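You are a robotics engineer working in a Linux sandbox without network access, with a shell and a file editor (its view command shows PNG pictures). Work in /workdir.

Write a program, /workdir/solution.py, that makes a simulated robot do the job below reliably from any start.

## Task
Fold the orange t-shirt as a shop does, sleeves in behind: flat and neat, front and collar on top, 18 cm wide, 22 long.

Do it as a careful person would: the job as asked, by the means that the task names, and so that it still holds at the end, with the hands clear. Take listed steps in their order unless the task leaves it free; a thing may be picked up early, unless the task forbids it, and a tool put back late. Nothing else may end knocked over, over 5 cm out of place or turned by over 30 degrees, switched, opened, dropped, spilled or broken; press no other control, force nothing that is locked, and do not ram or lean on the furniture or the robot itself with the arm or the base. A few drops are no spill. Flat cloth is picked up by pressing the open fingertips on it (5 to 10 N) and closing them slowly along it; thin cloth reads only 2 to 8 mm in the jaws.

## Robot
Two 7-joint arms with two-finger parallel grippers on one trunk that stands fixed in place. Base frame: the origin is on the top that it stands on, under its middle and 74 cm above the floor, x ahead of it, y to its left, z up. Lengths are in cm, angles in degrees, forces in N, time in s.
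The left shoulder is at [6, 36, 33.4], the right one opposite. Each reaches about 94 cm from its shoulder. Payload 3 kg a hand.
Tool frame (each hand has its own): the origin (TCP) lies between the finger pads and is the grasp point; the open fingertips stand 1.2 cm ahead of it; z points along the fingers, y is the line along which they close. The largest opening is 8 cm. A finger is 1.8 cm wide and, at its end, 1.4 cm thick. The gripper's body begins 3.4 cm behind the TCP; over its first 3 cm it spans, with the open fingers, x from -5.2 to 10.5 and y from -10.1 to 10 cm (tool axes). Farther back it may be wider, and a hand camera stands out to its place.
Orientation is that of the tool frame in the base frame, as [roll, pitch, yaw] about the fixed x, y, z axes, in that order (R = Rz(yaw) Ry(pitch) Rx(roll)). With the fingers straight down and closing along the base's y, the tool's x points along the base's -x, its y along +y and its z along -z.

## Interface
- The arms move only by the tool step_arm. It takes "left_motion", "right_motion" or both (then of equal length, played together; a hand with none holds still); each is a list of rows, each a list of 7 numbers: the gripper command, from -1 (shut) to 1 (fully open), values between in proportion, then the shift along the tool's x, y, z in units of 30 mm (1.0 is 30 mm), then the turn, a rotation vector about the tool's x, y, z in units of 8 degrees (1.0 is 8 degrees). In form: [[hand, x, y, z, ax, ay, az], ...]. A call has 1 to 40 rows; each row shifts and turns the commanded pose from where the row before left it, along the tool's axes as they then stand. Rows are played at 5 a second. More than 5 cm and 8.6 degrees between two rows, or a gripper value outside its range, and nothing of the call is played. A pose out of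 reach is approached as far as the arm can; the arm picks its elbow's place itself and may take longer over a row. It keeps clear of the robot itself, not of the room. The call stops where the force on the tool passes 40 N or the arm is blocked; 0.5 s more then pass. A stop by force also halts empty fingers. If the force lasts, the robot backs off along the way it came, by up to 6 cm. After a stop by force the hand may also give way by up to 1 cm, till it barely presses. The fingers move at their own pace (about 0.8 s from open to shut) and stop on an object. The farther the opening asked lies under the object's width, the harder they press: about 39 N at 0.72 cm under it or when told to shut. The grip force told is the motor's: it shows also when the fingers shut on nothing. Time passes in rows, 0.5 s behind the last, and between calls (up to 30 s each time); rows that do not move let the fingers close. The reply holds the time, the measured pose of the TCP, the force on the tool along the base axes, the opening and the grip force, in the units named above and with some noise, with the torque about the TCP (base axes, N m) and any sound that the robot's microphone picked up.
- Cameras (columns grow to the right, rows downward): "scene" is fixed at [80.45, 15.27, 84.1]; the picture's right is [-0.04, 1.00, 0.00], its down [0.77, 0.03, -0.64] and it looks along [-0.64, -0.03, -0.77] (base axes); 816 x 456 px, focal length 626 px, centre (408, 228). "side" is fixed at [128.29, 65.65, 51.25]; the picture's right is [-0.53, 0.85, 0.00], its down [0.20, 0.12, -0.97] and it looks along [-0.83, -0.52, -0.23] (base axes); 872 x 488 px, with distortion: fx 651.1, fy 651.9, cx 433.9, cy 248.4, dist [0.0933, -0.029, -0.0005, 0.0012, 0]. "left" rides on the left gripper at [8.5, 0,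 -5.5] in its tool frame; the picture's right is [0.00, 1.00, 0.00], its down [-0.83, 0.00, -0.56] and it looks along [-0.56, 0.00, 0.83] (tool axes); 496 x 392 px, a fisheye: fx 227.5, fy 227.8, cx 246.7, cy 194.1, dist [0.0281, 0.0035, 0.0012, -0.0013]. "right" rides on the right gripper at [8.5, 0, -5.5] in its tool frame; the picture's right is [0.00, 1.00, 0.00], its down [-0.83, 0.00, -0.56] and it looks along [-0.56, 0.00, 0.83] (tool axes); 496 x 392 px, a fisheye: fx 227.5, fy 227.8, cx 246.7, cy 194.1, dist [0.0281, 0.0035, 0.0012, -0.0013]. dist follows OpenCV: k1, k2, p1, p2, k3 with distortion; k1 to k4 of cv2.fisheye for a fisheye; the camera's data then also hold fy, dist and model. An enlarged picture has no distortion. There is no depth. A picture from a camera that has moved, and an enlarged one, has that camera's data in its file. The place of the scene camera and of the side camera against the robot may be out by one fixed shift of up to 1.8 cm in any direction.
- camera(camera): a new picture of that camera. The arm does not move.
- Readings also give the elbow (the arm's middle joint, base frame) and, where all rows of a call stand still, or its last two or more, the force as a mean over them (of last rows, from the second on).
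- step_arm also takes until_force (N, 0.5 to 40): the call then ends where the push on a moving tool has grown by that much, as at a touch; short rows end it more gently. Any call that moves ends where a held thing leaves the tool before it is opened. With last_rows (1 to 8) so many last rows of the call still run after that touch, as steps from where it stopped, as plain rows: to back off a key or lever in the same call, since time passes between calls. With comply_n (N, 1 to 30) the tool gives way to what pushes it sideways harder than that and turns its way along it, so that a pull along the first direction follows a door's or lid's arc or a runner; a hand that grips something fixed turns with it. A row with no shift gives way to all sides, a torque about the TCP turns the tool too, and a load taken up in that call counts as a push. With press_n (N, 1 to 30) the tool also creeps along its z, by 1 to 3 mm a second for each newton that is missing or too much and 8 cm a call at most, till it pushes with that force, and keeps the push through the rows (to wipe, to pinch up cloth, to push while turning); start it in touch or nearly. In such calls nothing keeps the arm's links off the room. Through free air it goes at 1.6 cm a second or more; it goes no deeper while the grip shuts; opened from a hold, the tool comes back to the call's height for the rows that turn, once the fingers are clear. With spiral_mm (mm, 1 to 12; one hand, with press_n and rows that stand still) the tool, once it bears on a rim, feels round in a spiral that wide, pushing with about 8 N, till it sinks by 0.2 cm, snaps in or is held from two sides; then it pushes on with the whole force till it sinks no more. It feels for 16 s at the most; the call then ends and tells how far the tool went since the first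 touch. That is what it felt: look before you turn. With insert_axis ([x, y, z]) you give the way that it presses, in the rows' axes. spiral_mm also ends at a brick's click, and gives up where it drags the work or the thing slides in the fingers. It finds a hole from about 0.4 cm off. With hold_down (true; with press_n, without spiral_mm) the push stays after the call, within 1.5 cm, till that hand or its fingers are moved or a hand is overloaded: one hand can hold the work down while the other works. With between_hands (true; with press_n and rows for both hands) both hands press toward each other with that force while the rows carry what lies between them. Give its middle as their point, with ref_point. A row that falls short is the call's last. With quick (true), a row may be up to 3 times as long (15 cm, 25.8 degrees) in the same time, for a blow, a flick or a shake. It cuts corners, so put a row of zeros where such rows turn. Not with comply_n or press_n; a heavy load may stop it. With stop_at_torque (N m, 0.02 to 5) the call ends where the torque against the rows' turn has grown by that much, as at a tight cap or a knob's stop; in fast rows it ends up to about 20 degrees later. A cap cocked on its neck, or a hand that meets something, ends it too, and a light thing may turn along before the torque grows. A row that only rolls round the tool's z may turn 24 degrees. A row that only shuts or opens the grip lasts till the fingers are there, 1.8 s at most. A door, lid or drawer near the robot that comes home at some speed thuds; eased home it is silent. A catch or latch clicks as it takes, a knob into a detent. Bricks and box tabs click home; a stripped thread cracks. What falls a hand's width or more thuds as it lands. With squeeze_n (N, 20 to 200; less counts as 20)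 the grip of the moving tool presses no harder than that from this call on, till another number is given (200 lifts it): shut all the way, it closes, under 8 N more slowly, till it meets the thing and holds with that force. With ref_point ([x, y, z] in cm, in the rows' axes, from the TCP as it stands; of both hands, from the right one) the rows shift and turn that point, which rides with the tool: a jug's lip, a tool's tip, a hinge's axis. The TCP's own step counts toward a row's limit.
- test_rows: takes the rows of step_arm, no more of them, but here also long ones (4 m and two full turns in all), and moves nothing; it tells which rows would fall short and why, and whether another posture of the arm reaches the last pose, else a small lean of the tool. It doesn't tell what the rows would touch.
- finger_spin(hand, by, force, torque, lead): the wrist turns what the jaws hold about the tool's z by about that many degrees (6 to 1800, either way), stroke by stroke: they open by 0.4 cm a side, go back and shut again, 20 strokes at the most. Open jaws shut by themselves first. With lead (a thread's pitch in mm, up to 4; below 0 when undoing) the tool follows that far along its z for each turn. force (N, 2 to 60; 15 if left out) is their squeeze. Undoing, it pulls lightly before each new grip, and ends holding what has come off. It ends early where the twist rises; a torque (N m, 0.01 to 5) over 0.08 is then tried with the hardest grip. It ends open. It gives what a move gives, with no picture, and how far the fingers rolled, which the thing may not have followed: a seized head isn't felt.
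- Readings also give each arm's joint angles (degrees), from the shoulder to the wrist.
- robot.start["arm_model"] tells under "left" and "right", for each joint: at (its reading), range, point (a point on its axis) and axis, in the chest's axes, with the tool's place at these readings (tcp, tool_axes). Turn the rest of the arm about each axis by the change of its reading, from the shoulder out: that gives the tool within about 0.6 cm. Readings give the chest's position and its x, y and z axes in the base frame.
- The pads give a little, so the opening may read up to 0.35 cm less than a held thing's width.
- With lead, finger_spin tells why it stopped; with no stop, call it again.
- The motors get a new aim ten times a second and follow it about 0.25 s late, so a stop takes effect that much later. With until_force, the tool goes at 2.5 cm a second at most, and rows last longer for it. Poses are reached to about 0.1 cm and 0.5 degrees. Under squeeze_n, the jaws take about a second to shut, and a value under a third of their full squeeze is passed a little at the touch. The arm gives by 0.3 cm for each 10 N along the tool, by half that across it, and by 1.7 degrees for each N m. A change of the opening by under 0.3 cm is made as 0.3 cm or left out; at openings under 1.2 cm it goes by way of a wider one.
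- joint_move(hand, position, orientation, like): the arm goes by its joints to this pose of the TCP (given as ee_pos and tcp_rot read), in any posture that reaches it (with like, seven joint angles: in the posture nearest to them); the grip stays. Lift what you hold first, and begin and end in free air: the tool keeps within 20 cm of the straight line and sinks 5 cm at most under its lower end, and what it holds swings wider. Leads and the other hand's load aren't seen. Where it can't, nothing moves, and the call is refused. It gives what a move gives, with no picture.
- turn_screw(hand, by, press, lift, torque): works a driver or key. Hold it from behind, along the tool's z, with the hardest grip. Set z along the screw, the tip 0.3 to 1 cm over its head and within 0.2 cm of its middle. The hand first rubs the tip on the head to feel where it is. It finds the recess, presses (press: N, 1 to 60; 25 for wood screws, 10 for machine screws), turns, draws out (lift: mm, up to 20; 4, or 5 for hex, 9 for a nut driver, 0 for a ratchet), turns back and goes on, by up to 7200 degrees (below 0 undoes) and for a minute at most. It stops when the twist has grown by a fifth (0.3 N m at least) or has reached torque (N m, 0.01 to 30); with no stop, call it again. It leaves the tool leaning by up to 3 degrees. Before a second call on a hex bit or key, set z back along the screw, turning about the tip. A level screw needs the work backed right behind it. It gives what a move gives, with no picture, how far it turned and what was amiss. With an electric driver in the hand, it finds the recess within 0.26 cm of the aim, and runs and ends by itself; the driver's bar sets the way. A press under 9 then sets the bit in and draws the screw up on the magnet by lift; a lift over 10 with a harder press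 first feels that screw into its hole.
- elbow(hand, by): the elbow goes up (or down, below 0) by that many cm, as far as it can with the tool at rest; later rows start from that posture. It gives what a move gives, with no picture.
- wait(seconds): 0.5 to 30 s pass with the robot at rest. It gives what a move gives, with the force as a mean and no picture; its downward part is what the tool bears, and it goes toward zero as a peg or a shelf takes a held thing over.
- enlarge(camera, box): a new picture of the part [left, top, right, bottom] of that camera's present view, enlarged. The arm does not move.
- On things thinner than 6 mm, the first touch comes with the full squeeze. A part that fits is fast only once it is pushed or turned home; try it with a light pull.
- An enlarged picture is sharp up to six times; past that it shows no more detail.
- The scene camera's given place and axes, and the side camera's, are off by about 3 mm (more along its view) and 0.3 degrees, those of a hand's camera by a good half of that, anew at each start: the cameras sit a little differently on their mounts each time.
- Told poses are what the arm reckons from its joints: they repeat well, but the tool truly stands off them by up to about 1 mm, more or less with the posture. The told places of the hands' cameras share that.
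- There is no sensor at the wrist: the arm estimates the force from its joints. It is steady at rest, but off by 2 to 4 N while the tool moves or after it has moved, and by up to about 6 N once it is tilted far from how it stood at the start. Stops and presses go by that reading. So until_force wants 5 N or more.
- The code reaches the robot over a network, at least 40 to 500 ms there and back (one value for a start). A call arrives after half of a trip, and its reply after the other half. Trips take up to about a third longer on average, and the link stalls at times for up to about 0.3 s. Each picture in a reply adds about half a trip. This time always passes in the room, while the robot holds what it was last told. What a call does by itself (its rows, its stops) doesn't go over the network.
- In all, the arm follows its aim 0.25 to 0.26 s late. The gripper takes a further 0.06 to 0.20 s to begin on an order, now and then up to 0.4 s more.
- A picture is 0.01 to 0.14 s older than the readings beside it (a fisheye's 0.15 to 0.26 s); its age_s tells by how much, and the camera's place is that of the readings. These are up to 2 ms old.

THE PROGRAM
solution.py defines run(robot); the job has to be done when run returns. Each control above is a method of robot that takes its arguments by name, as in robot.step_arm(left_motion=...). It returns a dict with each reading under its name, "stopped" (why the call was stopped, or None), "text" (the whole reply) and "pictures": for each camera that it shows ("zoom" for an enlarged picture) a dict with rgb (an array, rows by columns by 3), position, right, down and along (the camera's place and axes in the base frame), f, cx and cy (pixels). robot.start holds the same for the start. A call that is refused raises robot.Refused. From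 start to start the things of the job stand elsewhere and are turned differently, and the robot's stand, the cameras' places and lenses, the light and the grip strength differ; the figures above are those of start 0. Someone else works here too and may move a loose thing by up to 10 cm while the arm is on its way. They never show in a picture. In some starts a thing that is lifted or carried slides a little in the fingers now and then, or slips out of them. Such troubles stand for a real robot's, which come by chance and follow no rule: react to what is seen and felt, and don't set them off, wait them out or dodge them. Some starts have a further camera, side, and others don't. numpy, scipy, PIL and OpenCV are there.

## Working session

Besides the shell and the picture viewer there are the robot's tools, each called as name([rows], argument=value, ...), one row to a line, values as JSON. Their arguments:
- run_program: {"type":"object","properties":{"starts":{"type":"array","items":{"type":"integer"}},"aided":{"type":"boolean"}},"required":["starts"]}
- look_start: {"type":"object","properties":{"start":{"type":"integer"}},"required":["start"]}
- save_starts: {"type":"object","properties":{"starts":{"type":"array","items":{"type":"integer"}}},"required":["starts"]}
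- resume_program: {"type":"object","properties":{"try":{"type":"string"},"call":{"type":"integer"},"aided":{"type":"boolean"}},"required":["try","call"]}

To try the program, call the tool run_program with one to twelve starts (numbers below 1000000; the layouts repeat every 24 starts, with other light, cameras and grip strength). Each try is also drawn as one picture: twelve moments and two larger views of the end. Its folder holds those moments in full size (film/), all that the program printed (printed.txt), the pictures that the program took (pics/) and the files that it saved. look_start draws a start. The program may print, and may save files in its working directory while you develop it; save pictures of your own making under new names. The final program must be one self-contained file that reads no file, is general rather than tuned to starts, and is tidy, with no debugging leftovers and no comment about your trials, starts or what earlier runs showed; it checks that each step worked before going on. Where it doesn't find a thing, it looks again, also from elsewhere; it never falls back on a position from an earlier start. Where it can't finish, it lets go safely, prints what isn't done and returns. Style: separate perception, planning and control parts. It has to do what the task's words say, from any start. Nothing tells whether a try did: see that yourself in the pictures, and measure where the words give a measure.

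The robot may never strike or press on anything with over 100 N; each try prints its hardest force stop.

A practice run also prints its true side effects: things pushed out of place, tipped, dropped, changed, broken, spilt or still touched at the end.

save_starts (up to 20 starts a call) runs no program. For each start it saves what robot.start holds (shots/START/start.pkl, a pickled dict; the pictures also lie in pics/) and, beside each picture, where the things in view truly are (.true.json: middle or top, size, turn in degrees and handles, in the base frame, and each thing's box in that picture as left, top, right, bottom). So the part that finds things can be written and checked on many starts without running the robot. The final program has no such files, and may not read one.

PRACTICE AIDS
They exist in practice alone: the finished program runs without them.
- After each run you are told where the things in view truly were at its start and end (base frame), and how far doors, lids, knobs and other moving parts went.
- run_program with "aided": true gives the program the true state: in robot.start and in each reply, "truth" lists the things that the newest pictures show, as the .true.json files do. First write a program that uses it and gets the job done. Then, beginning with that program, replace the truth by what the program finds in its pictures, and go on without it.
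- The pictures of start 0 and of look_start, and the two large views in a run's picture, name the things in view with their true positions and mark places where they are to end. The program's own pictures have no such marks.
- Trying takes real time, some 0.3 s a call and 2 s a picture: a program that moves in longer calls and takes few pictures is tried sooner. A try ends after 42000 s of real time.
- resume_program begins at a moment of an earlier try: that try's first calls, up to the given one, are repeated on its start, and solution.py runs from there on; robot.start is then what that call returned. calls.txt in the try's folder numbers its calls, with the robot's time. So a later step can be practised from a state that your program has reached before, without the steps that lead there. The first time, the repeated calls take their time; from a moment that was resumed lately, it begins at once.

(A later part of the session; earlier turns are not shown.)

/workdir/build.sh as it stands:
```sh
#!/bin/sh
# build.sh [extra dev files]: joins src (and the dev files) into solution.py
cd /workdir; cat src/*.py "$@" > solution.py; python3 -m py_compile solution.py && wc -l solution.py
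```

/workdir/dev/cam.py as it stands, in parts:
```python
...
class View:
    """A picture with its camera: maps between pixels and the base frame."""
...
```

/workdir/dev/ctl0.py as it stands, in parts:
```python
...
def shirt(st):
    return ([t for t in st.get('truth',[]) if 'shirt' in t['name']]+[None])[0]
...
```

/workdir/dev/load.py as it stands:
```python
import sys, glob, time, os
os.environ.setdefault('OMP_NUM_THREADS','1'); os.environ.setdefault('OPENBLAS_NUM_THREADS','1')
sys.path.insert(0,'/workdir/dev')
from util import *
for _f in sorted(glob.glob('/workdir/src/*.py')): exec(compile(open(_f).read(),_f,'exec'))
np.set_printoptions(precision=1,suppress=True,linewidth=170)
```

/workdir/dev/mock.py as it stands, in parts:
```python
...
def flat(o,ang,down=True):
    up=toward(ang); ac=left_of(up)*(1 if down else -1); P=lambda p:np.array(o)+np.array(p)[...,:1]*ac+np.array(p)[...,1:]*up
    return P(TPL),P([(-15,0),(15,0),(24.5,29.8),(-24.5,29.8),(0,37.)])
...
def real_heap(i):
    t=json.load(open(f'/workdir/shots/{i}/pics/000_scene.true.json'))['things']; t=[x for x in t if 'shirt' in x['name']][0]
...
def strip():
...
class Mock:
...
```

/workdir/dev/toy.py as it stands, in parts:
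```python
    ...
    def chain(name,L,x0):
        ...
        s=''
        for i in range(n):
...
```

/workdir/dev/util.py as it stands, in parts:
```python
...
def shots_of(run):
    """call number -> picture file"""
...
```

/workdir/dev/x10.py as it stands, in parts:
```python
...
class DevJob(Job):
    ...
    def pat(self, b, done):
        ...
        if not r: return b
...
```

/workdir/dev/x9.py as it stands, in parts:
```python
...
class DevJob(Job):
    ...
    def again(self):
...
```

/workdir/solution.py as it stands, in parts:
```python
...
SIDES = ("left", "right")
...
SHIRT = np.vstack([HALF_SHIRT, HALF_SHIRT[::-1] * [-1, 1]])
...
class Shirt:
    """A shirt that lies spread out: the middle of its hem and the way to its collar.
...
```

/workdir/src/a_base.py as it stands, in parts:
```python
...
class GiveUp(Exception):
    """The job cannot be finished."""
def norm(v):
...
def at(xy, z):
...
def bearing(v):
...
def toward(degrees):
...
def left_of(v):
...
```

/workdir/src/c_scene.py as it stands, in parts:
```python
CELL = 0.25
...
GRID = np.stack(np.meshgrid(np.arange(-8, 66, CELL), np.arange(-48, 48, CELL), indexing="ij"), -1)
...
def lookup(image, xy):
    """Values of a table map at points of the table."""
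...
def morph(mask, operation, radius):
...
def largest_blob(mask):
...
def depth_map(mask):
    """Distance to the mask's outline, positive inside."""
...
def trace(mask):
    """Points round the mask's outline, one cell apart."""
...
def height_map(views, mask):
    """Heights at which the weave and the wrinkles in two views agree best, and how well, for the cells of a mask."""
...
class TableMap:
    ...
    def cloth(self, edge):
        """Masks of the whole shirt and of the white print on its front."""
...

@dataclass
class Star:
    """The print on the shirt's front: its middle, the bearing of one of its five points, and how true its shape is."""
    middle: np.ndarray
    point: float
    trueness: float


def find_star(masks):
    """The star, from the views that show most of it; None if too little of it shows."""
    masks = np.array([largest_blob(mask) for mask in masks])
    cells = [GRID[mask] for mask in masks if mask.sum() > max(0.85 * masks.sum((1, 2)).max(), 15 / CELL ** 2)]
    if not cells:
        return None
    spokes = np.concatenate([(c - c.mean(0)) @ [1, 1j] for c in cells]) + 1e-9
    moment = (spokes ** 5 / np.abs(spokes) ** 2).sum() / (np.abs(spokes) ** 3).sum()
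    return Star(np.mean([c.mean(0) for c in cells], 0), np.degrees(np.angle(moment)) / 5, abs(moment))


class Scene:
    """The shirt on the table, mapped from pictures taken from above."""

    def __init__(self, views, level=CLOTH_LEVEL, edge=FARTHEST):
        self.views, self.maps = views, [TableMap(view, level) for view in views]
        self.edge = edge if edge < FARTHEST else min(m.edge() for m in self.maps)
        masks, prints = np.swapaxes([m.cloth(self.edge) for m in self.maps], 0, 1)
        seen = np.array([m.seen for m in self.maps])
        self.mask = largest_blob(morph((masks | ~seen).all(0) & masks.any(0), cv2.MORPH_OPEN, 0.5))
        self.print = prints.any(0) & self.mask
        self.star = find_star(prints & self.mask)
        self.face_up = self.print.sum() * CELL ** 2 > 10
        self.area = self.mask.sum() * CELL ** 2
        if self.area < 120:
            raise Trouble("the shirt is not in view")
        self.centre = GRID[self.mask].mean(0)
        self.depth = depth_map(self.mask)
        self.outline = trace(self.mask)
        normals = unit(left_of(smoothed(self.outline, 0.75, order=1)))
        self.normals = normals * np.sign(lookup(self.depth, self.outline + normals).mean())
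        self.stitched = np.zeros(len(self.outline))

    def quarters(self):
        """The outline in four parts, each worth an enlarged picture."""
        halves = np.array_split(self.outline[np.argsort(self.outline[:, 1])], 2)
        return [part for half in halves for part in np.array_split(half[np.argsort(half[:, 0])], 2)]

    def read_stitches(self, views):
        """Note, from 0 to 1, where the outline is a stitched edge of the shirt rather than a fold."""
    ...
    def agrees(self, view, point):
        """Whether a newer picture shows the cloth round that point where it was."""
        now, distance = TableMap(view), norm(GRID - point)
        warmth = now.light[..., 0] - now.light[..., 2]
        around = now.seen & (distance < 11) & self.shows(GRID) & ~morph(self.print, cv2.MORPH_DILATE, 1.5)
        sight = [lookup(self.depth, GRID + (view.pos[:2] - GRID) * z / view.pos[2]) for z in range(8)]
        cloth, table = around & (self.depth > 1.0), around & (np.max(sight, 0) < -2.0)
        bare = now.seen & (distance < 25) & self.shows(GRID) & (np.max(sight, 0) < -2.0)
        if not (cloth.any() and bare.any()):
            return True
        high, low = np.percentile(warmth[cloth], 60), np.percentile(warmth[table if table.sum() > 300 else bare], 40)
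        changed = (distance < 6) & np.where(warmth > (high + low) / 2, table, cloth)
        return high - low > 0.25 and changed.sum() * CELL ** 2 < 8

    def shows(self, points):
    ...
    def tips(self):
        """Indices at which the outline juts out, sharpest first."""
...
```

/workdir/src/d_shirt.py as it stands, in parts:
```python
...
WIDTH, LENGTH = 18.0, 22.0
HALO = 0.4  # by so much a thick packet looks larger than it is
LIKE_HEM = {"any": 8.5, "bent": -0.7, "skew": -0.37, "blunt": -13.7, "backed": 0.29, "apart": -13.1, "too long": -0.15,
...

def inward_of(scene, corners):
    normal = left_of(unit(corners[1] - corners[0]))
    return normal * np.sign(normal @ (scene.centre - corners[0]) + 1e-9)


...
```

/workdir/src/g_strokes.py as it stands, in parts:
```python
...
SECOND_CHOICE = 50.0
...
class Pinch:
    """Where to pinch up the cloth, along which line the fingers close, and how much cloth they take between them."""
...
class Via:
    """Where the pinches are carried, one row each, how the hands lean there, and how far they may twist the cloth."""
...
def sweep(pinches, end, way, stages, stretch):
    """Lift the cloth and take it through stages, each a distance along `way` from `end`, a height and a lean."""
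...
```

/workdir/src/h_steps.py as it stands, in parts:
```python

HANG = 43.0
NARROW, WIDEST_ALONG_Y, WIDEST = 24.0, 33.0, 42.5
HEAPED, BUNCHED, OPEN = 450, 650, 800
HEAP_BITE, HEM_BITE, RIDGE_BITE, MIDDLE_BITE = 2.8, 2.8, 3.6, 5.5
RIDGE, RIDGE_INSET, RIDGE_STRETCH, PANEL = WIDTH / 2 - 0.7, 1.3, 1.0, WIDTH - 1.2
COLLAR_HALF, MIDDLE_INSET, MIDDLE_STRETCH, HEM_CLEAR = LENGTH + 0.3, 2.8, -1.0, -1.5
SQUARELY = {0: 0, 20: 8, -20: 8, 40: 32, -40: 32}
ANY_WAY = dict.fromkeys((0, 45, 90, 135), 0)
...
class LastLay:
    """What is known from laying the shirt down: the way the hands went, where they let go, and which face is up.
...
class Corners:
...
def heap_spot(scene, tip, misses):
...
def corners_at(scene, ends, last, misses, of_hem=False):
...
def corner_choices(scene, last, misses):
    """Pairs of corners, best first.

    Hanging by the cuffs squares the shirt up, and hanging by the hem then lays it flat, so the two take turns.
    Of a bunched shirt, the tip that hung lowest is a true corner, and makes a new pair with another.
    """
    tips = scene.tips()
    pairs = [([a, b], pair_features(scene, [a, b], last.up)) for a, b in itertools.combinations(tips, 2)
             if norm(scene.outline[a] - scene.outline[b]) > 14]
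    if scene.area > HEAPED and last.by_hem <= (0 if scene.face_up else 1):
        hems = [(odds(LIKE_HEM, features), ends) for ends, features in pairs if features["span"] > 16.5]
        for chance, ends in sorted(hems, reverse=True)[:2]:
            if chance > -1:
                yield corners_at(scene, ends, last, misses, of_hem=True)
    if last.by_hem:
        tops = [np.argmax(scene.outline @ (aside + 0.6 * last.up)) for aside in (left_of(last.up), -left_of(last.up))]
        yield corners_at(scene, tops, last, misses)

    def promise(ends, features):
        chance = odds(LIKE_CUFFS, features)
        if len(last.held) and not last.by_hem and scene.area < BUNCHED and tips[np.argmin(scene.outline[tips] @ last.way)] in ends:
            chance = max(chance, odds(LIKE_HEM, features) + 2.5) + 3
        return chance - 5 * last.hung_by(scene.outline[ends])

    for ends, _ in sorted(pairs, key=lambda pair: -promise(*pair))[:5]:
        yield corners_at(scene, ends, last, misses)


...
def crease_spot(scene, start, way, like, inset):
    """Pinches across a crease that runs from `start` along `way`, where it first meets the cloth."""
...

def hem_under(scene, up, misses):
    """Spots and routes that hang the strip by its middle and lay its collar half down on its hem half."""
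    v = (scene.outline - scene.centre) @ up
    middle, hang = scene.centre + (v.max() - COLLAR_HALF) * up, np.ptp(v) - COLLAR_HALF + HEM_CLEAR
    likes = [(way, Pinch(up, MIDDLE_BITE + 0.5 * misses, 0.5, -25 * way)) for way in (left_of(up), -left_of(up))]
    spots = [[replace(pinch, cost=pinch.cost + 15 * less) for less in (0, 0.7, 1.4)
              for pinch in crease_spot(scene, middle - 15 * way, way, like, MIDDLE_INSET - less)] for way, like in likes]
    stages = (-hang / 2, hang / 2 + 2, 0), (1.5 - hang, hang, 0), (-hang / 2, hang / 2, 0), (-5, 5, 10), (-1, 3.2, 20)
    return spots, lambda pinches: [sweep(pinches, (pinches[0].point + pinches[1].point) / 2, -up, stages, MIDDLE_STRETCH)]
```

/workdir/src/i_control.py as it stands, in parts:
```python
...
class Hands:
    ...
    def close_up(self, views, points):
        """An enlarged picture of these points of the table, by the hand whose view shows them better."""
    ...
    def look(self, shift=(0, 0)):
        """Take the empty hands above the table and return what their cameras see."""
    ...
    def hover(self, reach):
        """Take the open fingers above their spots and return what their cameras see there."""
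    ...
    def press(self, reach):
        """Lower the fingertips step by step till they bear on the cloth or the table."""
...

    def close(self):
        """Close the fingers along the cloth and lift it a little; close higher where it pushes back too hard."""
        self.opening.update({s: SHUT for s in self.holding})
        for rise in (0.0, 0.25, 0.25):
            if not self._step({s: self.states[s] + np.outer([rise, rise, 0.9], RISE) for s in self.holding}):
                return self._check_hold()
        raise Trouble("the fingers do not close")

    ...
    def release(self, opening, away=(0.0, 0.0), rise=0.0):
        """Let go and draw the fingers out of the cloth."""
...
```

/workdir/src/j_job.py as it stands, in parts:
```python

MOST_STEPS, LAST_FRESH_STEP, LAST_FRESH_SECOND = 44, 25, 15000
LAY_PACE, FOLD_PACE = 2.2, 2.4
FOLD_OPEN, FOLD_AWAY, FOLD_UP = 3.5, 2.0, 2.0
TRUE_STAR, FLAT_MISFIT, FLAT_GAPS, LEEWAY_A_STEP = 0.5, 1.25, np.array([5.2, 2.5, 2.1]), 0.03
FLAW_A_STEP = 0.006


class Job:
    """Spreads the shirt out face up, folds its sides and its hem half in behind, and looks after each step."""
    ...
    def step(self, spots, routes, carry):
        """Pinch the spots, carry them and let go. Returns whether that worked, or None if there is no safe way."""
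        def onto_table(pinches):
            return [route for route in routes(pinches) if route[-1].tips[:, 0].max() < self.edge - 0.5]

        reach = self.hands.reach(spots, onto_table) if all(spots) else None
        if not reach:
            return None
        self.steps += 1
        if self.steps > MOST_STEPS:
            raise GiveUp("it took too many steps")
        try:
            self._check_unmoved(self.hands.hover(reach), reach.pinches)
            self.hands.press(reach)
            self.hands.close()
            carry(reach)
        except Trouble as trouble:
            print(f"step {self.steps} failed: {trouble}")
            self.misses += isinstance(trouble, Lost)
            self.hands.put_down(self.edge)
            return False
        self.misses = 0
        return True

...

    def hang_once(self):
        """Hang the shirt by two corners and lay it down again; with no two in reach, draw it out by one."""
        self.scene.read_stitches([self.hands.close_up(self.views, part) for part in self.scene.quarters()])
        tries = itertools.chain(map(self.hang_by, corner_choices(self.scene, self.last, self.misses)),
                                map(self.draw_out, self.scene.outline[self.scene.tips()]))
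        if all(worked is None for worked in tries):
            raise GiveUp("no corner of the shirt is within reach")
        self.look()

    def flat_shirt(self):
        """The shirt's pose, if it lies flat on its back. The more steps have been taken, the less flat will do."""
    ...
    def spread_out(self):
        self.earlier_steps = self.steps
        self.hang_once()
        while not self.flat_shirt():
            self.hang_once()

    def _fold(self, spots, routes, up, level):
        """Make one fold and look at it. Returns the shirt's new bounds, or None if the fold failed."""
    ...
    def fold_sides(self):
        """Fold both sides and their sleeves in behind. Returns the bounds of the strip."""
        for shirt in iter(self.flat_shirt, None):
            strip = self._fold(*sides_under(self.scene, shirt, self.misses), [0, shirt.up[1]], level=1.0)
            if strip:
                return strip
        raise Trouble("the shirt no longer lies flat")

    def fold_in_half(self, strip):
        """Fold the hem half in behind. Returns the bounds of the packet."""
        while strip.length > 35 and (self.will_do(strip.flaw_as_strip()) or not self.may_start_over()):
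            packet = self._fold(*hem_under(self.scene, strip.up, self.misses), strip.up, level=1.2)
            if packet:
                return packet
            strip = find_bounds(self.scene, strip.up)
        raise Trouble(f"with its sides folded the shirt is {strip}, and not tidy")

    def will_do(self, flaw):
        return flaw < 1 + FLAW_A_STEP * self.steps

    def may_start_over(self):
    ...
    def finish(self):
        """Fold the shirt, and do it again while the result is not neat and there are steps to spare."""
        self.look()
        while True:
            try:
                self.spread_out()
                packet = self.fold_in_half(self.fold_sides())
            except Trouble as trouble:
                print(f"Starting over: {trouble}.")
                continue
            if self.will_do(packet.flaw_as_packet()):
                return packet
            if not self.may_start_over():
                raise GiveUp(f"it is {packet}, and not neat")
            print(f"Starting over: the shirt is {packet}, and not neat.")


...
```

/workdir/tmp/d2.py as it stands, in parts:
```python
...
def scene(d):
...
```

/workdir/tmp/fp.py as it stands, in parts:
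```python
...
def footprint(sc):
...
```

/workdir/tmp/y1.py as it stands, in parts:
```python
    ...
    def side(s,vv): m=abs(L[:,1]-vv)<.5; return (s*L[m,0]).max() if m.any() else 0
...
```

```bash
cd /workdir && python3 - <<'E'
import re
def sub(f,a,b):
    s=open(f).read(); assert s.count(a)==1,(f,a,s.count(a)); open(f,'w').write(s.replace(a,b))
c='src/c_scene.py'
sub(c,'''        masks, prints = np.swapaxes([m.cloth(self.edge) for m in self.maps], 0, 1)
        seen = np.array([m.seen for m in self.maps])
        self.mask = largest_blob(morph((masks | ~seen).all(0) & masks.any(0), cv2.MORPH_OPEN, 0.5))
''','''        self.masks, prints = np.swapaxes([m.cloth(self.edge) for m in self.maps], 0, 1)
        seen = np.array([m.seen for m in self.maps])
        self.mask = largest_blob(morph((self.masks | ~seen).all(0) & self.masks.any(0), cv2.MORPH_OPEN, 0.5))
''')
sub(c,'''    def quarters(self):''','''    def footprint(self):
        """The mask with the low parts that a slanting view cuts off, taken from the camera that is nearer above."""
        distances = [np.where(m.seen, norm(GRID - view.pos[:2]), np.inf) for m, view in zip(self.maps, self.views)]
        rim = np.choose(np.argmin(distances, 0), self.masks) & morph(self.mask, cv2.MORPH_DILATE, 2.5)
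        return largest_blob(morph(self.mask | rim, cv2.MORPH_CLOSE, 1.0))

    def quarters(self):''')
sub(c,'''        changed = (distance < 6) & np.where(warmth > (high + low) / 2, table, cloth)
        return high - low > 0.25 and changed.sum() * CELL ** 2 < 8
''','''        come, gone = table & (warmth > (high + low) / 2), cloth & (warmth < low + 0.15 * (high - low))
        return high - low > 0.15 and ((come | gone) & (distance < 6)).sum() * CELL ** 2 < 4
''')
d='src/d_shirt.py'
s=open(d).read(); i,j=s.index('@dataclass\nclass Bounds'),s.index('def inward_of')
s=s[:i]+'''@dataclass
class Bounds:
    """The smallest box round a folded shirt, what part of it is cloth, and how far off its axis the star lies."""
    middle: np.ndarray
    up: np.ndarray
    width: float
    length: float
    thickness: float
    filled: float
    off_centre: float

    def __str__(self):
        return f"{self.width:.1f} cm wide, {self.length:.1f} cm long and {self.thickness:.1f} cm thick"

    def flaw_as_strip(self):
        """How far it is from a tidy shirt with its sides folded in; up to 1 will do."""
        return max(abs(self.width - WIDTH) / 2.4, (1 - self.filled) / 0.175, self.off_centre / 2.2)

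    def flaw_as_packet(self):
        """How far it is from a neatly folded shirt; up to 1 will do."""
        off_size = np.abs(np.subtract([self.width, self.length], [WIDTH, LENGTH]) - HALO).max()
        return max(off_size / 1.6, (1 - self.filled) / 0.175, self.off_centre / 2.2, self.thickness / 1.75 - 1)


def find_bounds(scene, up):
    """The bounds of a folded shirt whose collar lies roughly in the direction `up`."""
    mask = scene.footprint()
    outline, ways = trace(mask), toward(bearing(up) + np.arange(-30, 30.1, 0.5))
    axes = min(np.stack([left_of(ways), ways], 1), key=lambda axes: np.ptp(outline @ axes.T, axis=0).prod())
    low, high = np.percentile(outline @ axes.T, [0, 100], axis=0)
    middle, size = (low + high) / 2 @ axes, high - low + CELL
    off_centre = abs((scene.star.middle - middle) @ axes[0]) if scene.star else np.inf
    return Bounds(middle, axes[1], *size, thickness(scene, mask), mask.sum() * CELL ** 2 / size.prod(), off_centre)


def thickness(scene, mask):
    """How high the higher parts of the cloth stand, away from its edges and where the views agree well."""
    heights, matches = height_map(scene.views, mask)
    depths = depth_map(mask)[mask]
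    inner = depths > min(2.5, depths.max() / 2)
    return np.percentile(heights[inner & (matches >= np.percentile(matches[inner], 25))], 75)


'''+s[j:]
s=s.replace("HALO = 0.4  #","HALO = 0.3  #"); open(d,'w').write(s)
h='src/h_steps.py'
sub(h,"COLLAR_HALF, MIDDLE_INSET, MIDDLE_STRETCH, HEM_CLEAR = LENGTH + 0.3, 2.8, -1.0, -1.5\n",
"COLLAR_HALF, MIDDLE_INSET, MIDDLE_STRETCH, MIDDLE_LIFT = LENGTH - 0.9, 2.8, -1.0, 19.5\nPATS, PAT_OPEN = [(u, v) for v in (2.6, 8.3, 14.0) for u in (-4.2, 4.2)], 4.0\n")
sub(h,"key=lambda pair: -promise(*pair))[:5]:","key=lambda pair: -promise(*pair))[:12]:")
s=open(h).read(); i=s.index('def hem_under')
s=s[:i]+'''def hem_under(scene, strip, misses):
    """Spots and routes that hang the strip by its middle and lay its collar half down on its hem half."""
    up, lift = strip.up, MIDDLE_LIFT
    middle = strip.middle + (strip.length / 2 - COLLAR_HALF) * up
    likes = [(way, Pinch(up, MIDDLE_BITE + 0.5 * misses, 0.5, -25 * way)) for way in (left_of(up), -left_of(up))]
    spots = [[replace(pinch, cost=pinch.cost + 15 * less) for less in (0, 0.7, 1.4)
              for pinch in crease_spot(scene, middle - 15 * way, way, like, MIDDLE_INSET - less)] for way, like in likes]
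    stages = (-lift / 2, lift / 2 + 2, 0), (1.5 - lift, lift, 0), (-lift / 2, lift / 2, 0), (-5, 5, 10), (-1, 3.2, 20)

    def routes(pinches):
        return [sweep(pinches, (pinches[0].point + pinches[1].point) / 2, -up, stages, MIDDLE_STRETCH)]

    return spots, routes


def pat_at(packet, aside, from_crease):
    """Spot and route that press the open fingertips on a place of the packet."""
    point = packet.middle + aside * left_of(packet.up) + (from_crease - packet.length / 2) * packet.up
    spot = [Pinch(closing, PAT_OPEN, 1.0, point=point, opening=PAT_OPEN, cost=cost)
            for closing, cost in ((left_of(packet.up), 0), (packet.up, SECOND_CHOICE))]
    return [spot], lambda pinches: [[Via(np.array([at(point, 8)]))]]
'''
open(h,'w').write(s)
sub('src/i_control.py','''    def close(self):''','''    def pat(self, reach):
        """Press the open fingertips on the cloth and lift them off again."""
        with contextlib.suppress(Trouble):
            self.hover(reach)
            self.press(reach)
        if self.holding:
            self.release(reach.pinches[0].opening, rise=3.0)

    def close(self):''')
j='src/j_job.py'
sub(j,"MOST_STEPS, LAST_FRESH_STEP, LAST_FRESH_SECOND = 44, 25, 15000\n","MOST_STEPS, MOST_SECONDS = 48, 36000\nLAST_FRESH_STEP, LAST_FRESH_SECOND = 27, 17000\nMOST_IN_VAIN = 5\nSTRIP_LEVEL, PACKET_LEVEL = 1.0, 1.2\n")
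sub(j,"FLAW_A_STEP = 0.006\n","FLAW_A_STEP, HOPELESS = 0.006, 1.4\n")
sub(j,'''        if self.steps > MOST_STEPS:
            raise GiveUp("it took too many steps")''','''        if self.steps > MOST_STEPS or time.monotonic() - self.began > MOST_SECONDS:
            raise GiveUp("the shirt would not lie flat, or not fold neatly, in the steps that there was time for")''')
sub(j,'''    def hang_once(self):
        """Hang the shirt by two corners and lay it down again; with no two in reach, draw it out by one."""
        self.scene.read_stitches([self.hands.close_up(self.views, part) for part in self.scene.quarters()])
        tries = itertools.chain(map(self.hang_by, corner_choices(self.scene, self.last, self.misses)),
                                map(self.draw_out, self.scene.outline[self.scene.tips()]))
''','''    def hang_once(self, afresh=False):
        """Hang the shirt by two corners and lay it down again; with no two in reach, draw it out by one.

        To begin afresh it is drawn out by its far end, which also gets it out of lying on its side.
        """
        self.scene.read_stitches([self.hands.close_up(self.views, part) for part in self.scene.quarters()])
        far_end = self.scene.outline[np.argmax(self.scene.outline @ self.last.up)] - 4 * self.last.up
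        tries = itertools.chain(map(self.draw_out, [far_end] if afresh else []),
                                map(self.hang_by, corner_choices(self.scene, self.last, self.misses)),
                                map(self.draw_out, self.scene.outline[self.scene.tips()]))
''')
sub(j,'''        self.earlier_steps = self.steps
        self.hang_once()
        while not self.flat_shirt():
            self.hang_once()
''','''        """Hang and lay the shirt till it lies flat. Lays by the hem that leave it otherwise count as in vain."""
        self.earlier_steps, in_vain = self.steps, 0
        self.hang_once()
        while not self.flat_shirt():
            if self.last.by_hem:
                front_shows = self.scene.star and lookup(self.scene.depth, self.scene.star.middle) > 6
                in_vain += 1 if front_shows else MOST_IN_VAIN / 2
            afresh = in_vain >= MOST_IN_VAIN
            self.hang_once(afresh)
            in_vain = 0 if afresh else in_vain
''')
sub(j,"[0, shirt.up[1]], level=1.0)","[0, shirt.up[1]], STRIP_LEVEL)")
sub(j,"self._fold(*hem_under(self.scene, strip.up, self.misses), strip.up, level=1.2)","self._fold(*hem_under(self.scene, strip, self.misses), strip.up, PACKET_LEVEL)")
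sub(j,'''    def will_do(self, flaw):''','''    def pat_flat(self, packet):
        """Press the packet down, place by place, while it may yet do. Returns its new bounds."""
        for place in PATS:
            if packet.flaw_as_packet() > HOPELESS and self.may_start_over():
                break
            reach = self.hands.reach(*pat_at(packet, *place))
            if reach:
                self.hands.pat(reach)
                self.look(PACKET_LEVEL)
                packet = find_bounds(self.scene, packet.up)
        return packet

    def will_do(self, flaw):''')
sub(j,"packet = self.fold_in_half(self.fold_sides())","packet = self.pat_flat(self.fold_in_half(self.fold_sides()))")
E
cat > tmp/r1.py <<'E'
exec(open('/workdir/dev/mock.py').read())
for run,j,last in (('029_start216',14,1),('029_start192',3,1),('029_start202',6,1),('029_start216',21,1),('029_start216',19,2)):
    P,N,L=shots_of(run); n=N[j]; edge=float(re.findall(r'edge (\S+)',L)[0]); s=int(run[-3:])
    M=Mock(s,[real_heap(s)]); job=Job(M); job.hands.look(); job.scene=sc=Scene([View(pic(P[n-2+k])) for k in range(2)],.5,edge); job.edge=edge
    sc.read_stitches([View(pic(P[n+1+k]),sc.views[0]) for k in range(4)]); T=json.loads(re.findall(rf'^TRUTH {n-1} (.*)',L,re.M)[0])
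    way=np.array([0,-np.sign(T['neck'][1]-sc.centre[1])]); job.last=LastLay(way,(),last); t=time.time()
    print(run,j,np.array(T['own_corners'])[:,:2].ravel(),T['neck'],'star depth',sc.star and lookup(sc.depth,sc.star.middle))
    if j in (19,21):
        far=sc.outline[np.argmax(sc.outline@job.last.up)]-4*job.last.up; r=job.hands.reach([heap_spot(sc,far,0)],partial(trails,edge=edge)); print('  far',far,r and r.pinches); continue
    for k,c in enumerate(corner_choices(sc,job.last,0)):
        r=job.hands.reach(c.spots,partial(hangs,c,edge=edge)) if all(c.spots) else None
        if r: print('  ',k,[p.point for p in r.pinches],round(time.time()-t)); break
    else: print('   none',k)
E
python3 tmp/r1.py; RUN=029 python3 dev/zoom.py 3 400 216:14 192:3 202:6
```

```text
029_start216 14 [38.4 23.9 11.7 25.9  5.3 -5.  38.1 -6.6] [23.0, -15.9, 0.2] star depth 12.86337514025112
   7 [array([38.7, -4. ]), array([ 25.4, -15.8])] 13
029_start192 3 [ 12.2 -22.8  33.7 -24.2  32.6  -0.1   5.3   5. ] [29.8, 12.3, 0.4] star depth 7.458860759493675
   6 [array([35.2,  9.4]), array([ 35.9, -25.2])] 3
029_start202 6 [40.1 22.4 16.3 23.1  5.2 -7.1 46.  -2.2] [25.4, -12.8, 0.2] star depth 8.446095571095569
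   6 [array([43.1, -0.4]), array([ 28.8, -12.4])] 7
029_start216 21 [26.3 21.4 22.1 27.3 26.1 -2.3 28.9 -8.9] [27.7, -6.4, 0.7] star depth 2.115595051612994
  far [25.  -5.3] [Pinch(closing=array([-0.6, -0.8]), bite=2.8, thickness=0.3, lean=(0.0, 0.0), point=array([25. , -5.3]), opening=2.8, cost=np.float64(50.0))]
029_start216 19 [ 24.5 -23.6  24.  -23.2  30.2   6.4  28.4  -0.4] [28.6, 6.6, 2.1] star depth None
  far [24.4  5.2] [Pinch(closing=array([-0., -1.]), bite=2.8, thickness=0.3, lean=(0.0, 0.0), point=array([24.4,  5.2]), opening=2.8, cost=np.float64(50.0))]
```

View /workdir/tmp/s.jpg

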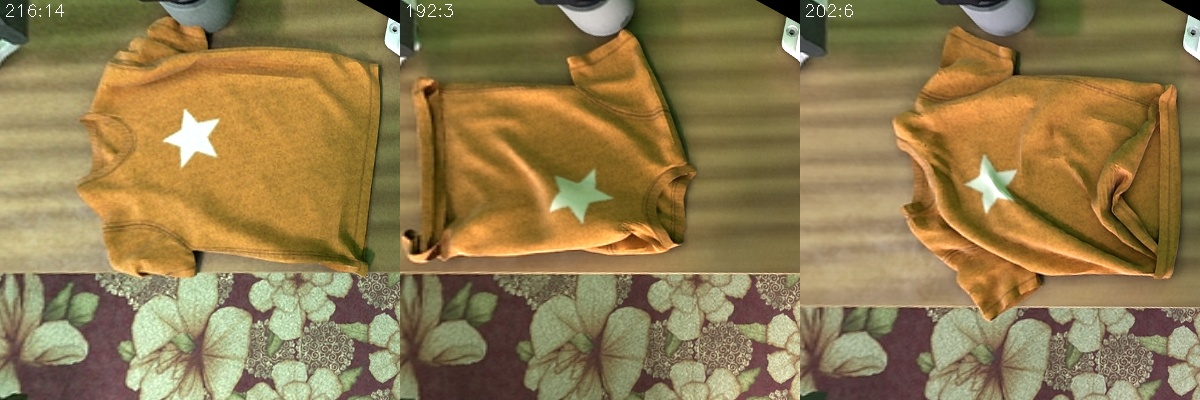

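```bash
cd /workdir && python3 - <<'E'
def sub(f,a,b):
    s=open(f).read(); assert s.count(a)==1,(f,a,s.count(a)); open(f,'w').write(s.replace(a,b))
h='src/h_steps.py'
sub(h,'''    if last.by_hem:
        tops = [np.argmax(scene.outline @ (aside + 0.6 * last.up)) for aside in (left_of(last.up), -left_of(last.up))]
        yield corners_at(scene, tops, last, misses)
''','''    if last.by_hem:
        heights = (np.outer([1, -1], left_of(last.up)) + 0.6 * last.up) @ scene.outline.T
        for clear in (0, CLEAR_OF_MAST):
            yield corners_at(scene, np.where(norm(scene.outline) > clear, heights, -np.inf).argmax(1), last, misses)
''')
sub(h,"HANG = 43.0\n","HANG, CLEAR_OF_MAST = 43.0, 17.0\n")
E
python3 tmp/r1.py | head -6; awk 'length>120{print FILENAME": "FNR": "length}' src/*.py
```

```text
029_start216 14 [38.4 23.9 11.7 25.9  5.3 -5.  38.1 -6.6] [23.0, -15.9, 0.2] star depth 12.86337514025112
   1 [array([ 13.5, -13.2]), array([ 37.5, -10.1])] 19
029_start192 3 [ 12.2 -22.8  33.7 -24.2  32.6  -0.1   5.3   5. ] [29.8, 12.3, 0.4] star depth 7.458860759493675
   1 [array([34.9,  9.7]), array([16.5,  9.3])] 24
029_start202 6 [40.1 22.4 16.3 23.1  5.2 -7.1 46.  -2.2] [25.4, -12.8, 0.2] star depth 8.446095571095569
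   1 [array([ 15.7, -10.9]), array([43. , -0.6])] 16
src/e_arm.py: 6: 121
src/g_strokes.py: 114: 128
src/h_steps.py: 92: 131
src/h_steps.py: 172: 121
src/i_control.py: 171: 127
src/i_control.py: 190: 124
src/i_control.py: 256: 125
src/i_control.py: 298: 127
src/i_control.py: 319: 121
src/j_job.py: 58: 127
```

```bash
cd /workdir
cat > tmp/u7.py <<'E'
exec(open('/workdir/dev/mock.py').read()); os.chdir('/workdir/tmp'); import hashlib
exec(open('/workdir/solution.py').read())
i=int(sys.argv[1]); k=real_heap(i)[1]; sh=Shirt(np.array([26,23.]),toward(-90)); bad=Shirt(np.array([25,-22.]),toward(90)); st=(sh.place([0,29.5]),-90)
M=Mock(i,[real_heap(i),(np.array([[14,23],[44,23],[43,-8],[15,-10.]]),k),(bad.place(SHIRT),k,(bad.place([4,29.5]),90)),(np.array([[40,-21],[41,21],[33,14],[15,15],[15,-15],[33,-14.]]),k),(sh.place(SHIRT),k,st),(np.array([[24,-21],[42,-21],[42,22],[24,22.]]),k,(np.array([33,-7.]),-90)),(np.array([[24,-21],[42,-21],[42,1],[24,1.]]),k,(np.array([33,-7.]),-90))]); M.stretch=14
thickness=lambda s,m:2.5
H=[]; sa=M.step_arm
def spy(**kw):
    o=sa(**kw); H.append(str([o[s+'_ee_pos'] for s in SIDES]+[o[s+'_grip_width'] for s in SIDES])); return o
M.step_arm=spy; MOST_STEPS=9; run(M); print(len(H),hashlib.md5(''.join(H).encode()).hexdigest()); open('h.txt','w').write('\n'.join(H))
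E
./build.sh && python3 tmp/u7.py 193; tail -36 tmp/h.txt | sed -n 1,36p
```

```text
1532 solution.py
The shirt is folded, front on top, 18.2 cm wide, 22.5 cm long and 2.5 cm thick.
98 c0ea7c663796b35eec9d70c065d4c5c5
[[33.0, 15.0, 36.2], [33.0, -15.0, 36.2], np.float64(8.0), np.float64(8.0)]
[[37.2, -1.23, 9.7], [40.0, -33.0, 41.2], np.float64(4.0), np.float64(8.0)]
[[37.2, -1.23, 2.28], [40.0, -33.0, 41.2], np.float64(4.0), np.float64(8.0)]
[[37.2, -1.23, 1.83], [40.0, -33.0, 41.2], np.float64(4.0), np.float64(8.0)]
[[37.2, -1.23, 1.38], [40.0, -33.0, 41.2], np.float64(4.0), np.float64(8.0)]
[[37.2, -1.23, 1.65], [40.0, -33.0, 41.2], np.float64(4.0), np.float64(8.0)]
[[37.2, -1.23, 11.65], [40.0, -33.0, 41.2], np.float64(4.0), np.float64(8.0)]
[[33.0, 15.0, 36.2], [33.0, -15.0, 36.2], np.float64(8.0), np.float64(8.0)]
[[28.8, -6.93, 9.7], [40.0, -33.0, 41.2], np.float64(4.0), np.float64(8.0)]
[[28.8, -6.93, 2.28], [40.0, -33.0, 41.2], np.float64(4.0), np.float64(8.0)]
[[28.8, -6.93, 1.83], [40.0, -33.0, 41.2], np.float64(4.0), np.float64(8.0)]
[[28.8, -6.93, 1.38], [40.0, -33.0, 41.2], np.float64(4.0), np.float64(8.0)]
[[28.8, -6.93, 1.65], [40.0, -33.0, 41.2], np.float64(4.0), np.float64(8.0)]
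[[28.8, -6.93, 11.65], [40.0, -33.0, 41.2], np.float64(4.0), np.float64(8.0)]
[[33.0, 15.0, 36.2], [33.0, -15.0, 36.2], np.float64(8.0), np.float64(8.0)]
[[37.2, -6.93, 9.7], [40.0, -33.0, 41.2], np.float64(4.0), np.float64(8.0)]
[[37.2, -6.93, 2.28], [40.0, -33.0, 41.2], np.float64(4.0), np.float64(8.0)]
[[37.2, -6.93, 1.83], [40.0, -33.0, 41.2], np.float64(4.0), np.float64(8.0)]
[[37.2, -6.93, 1.38], [40.0, -33.0, 41.2], np.float64(4.0), np.float64(8.0)]
[[37.2, -6.93, 1.65], [40.0, -33.0, 41.2], np.float64(4.0), np.float64(8.0)]
[[37.2, -6.93, 11.65], [40.0, -33.0, 41.2], np.float64(4.0), np.float64(8.0)]
[[33.0, 15.0, 36.2], [33.0, -15.0, 36.2], np.float64(8.0), np.float64(8.0)]
[[28.8, -12.63, 9.7], [40.0, -33.0, 41.2], np.float64(4.0), np.float64(8.0)]
[[28.8, -12.63, 2.28], [40.0, -33.0, 41.2], np.float64(4.0), np.float64(8.0)]
[[28.8, -12.63, 1.83], [40.0, -33.0, 41.2], np.float64(4.0), np.float64(8.0)]
[[28.8, -12.63, 1.38], [40.0, -33.0, 41.2], np.float64(4.0), np.float64(8.0)]
[[28.8, -12.63, 1.65], [40.0, -33.0, 41.2], np.float64(4.0), np.float64(8.0)]
[[28.8, -12.63, 11.65], [40.0, -33.0, 41.2], np.float64(4.0), np.float64(8.0)]
[[33.0, 15.0, 36.2], [33.0, -15.0, 36.2], np.float64(8.0), np.float64(8.0)]
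[[37.2, -12.63, 9.7], [40.0, -33.0, 41.2], np.float64(4.0), np.float64(8.0)]
[[37.2, -12.63, 2.28], [40.0, -33.0, 41.2], np.float64(4.0), np.float64(8.0)]
[[37.2, -12.63, 1.83], [40.0, -33.0, 41.2], np.float64(4.0), np.float64(8.0)]
[[37.2, -12.63, 1.38], [40.0, -33.0, 41.2], np.float64(4.0), np.float64(8.0)]
[[37.2, -12.63, 1.65], [40.0, -33.0, 41.2], np.float64(4.0), np.float64(8.0)]
[[37.2, -12.63, 11.65], [40.0, -33.0, 41.2], np.float64(4.0), np.float64(8.0)]
[[33.0, 15.0, 36.2], [33.0, -15.0, 36.2], np.float64(8.0), np.float64(8.0)]
```

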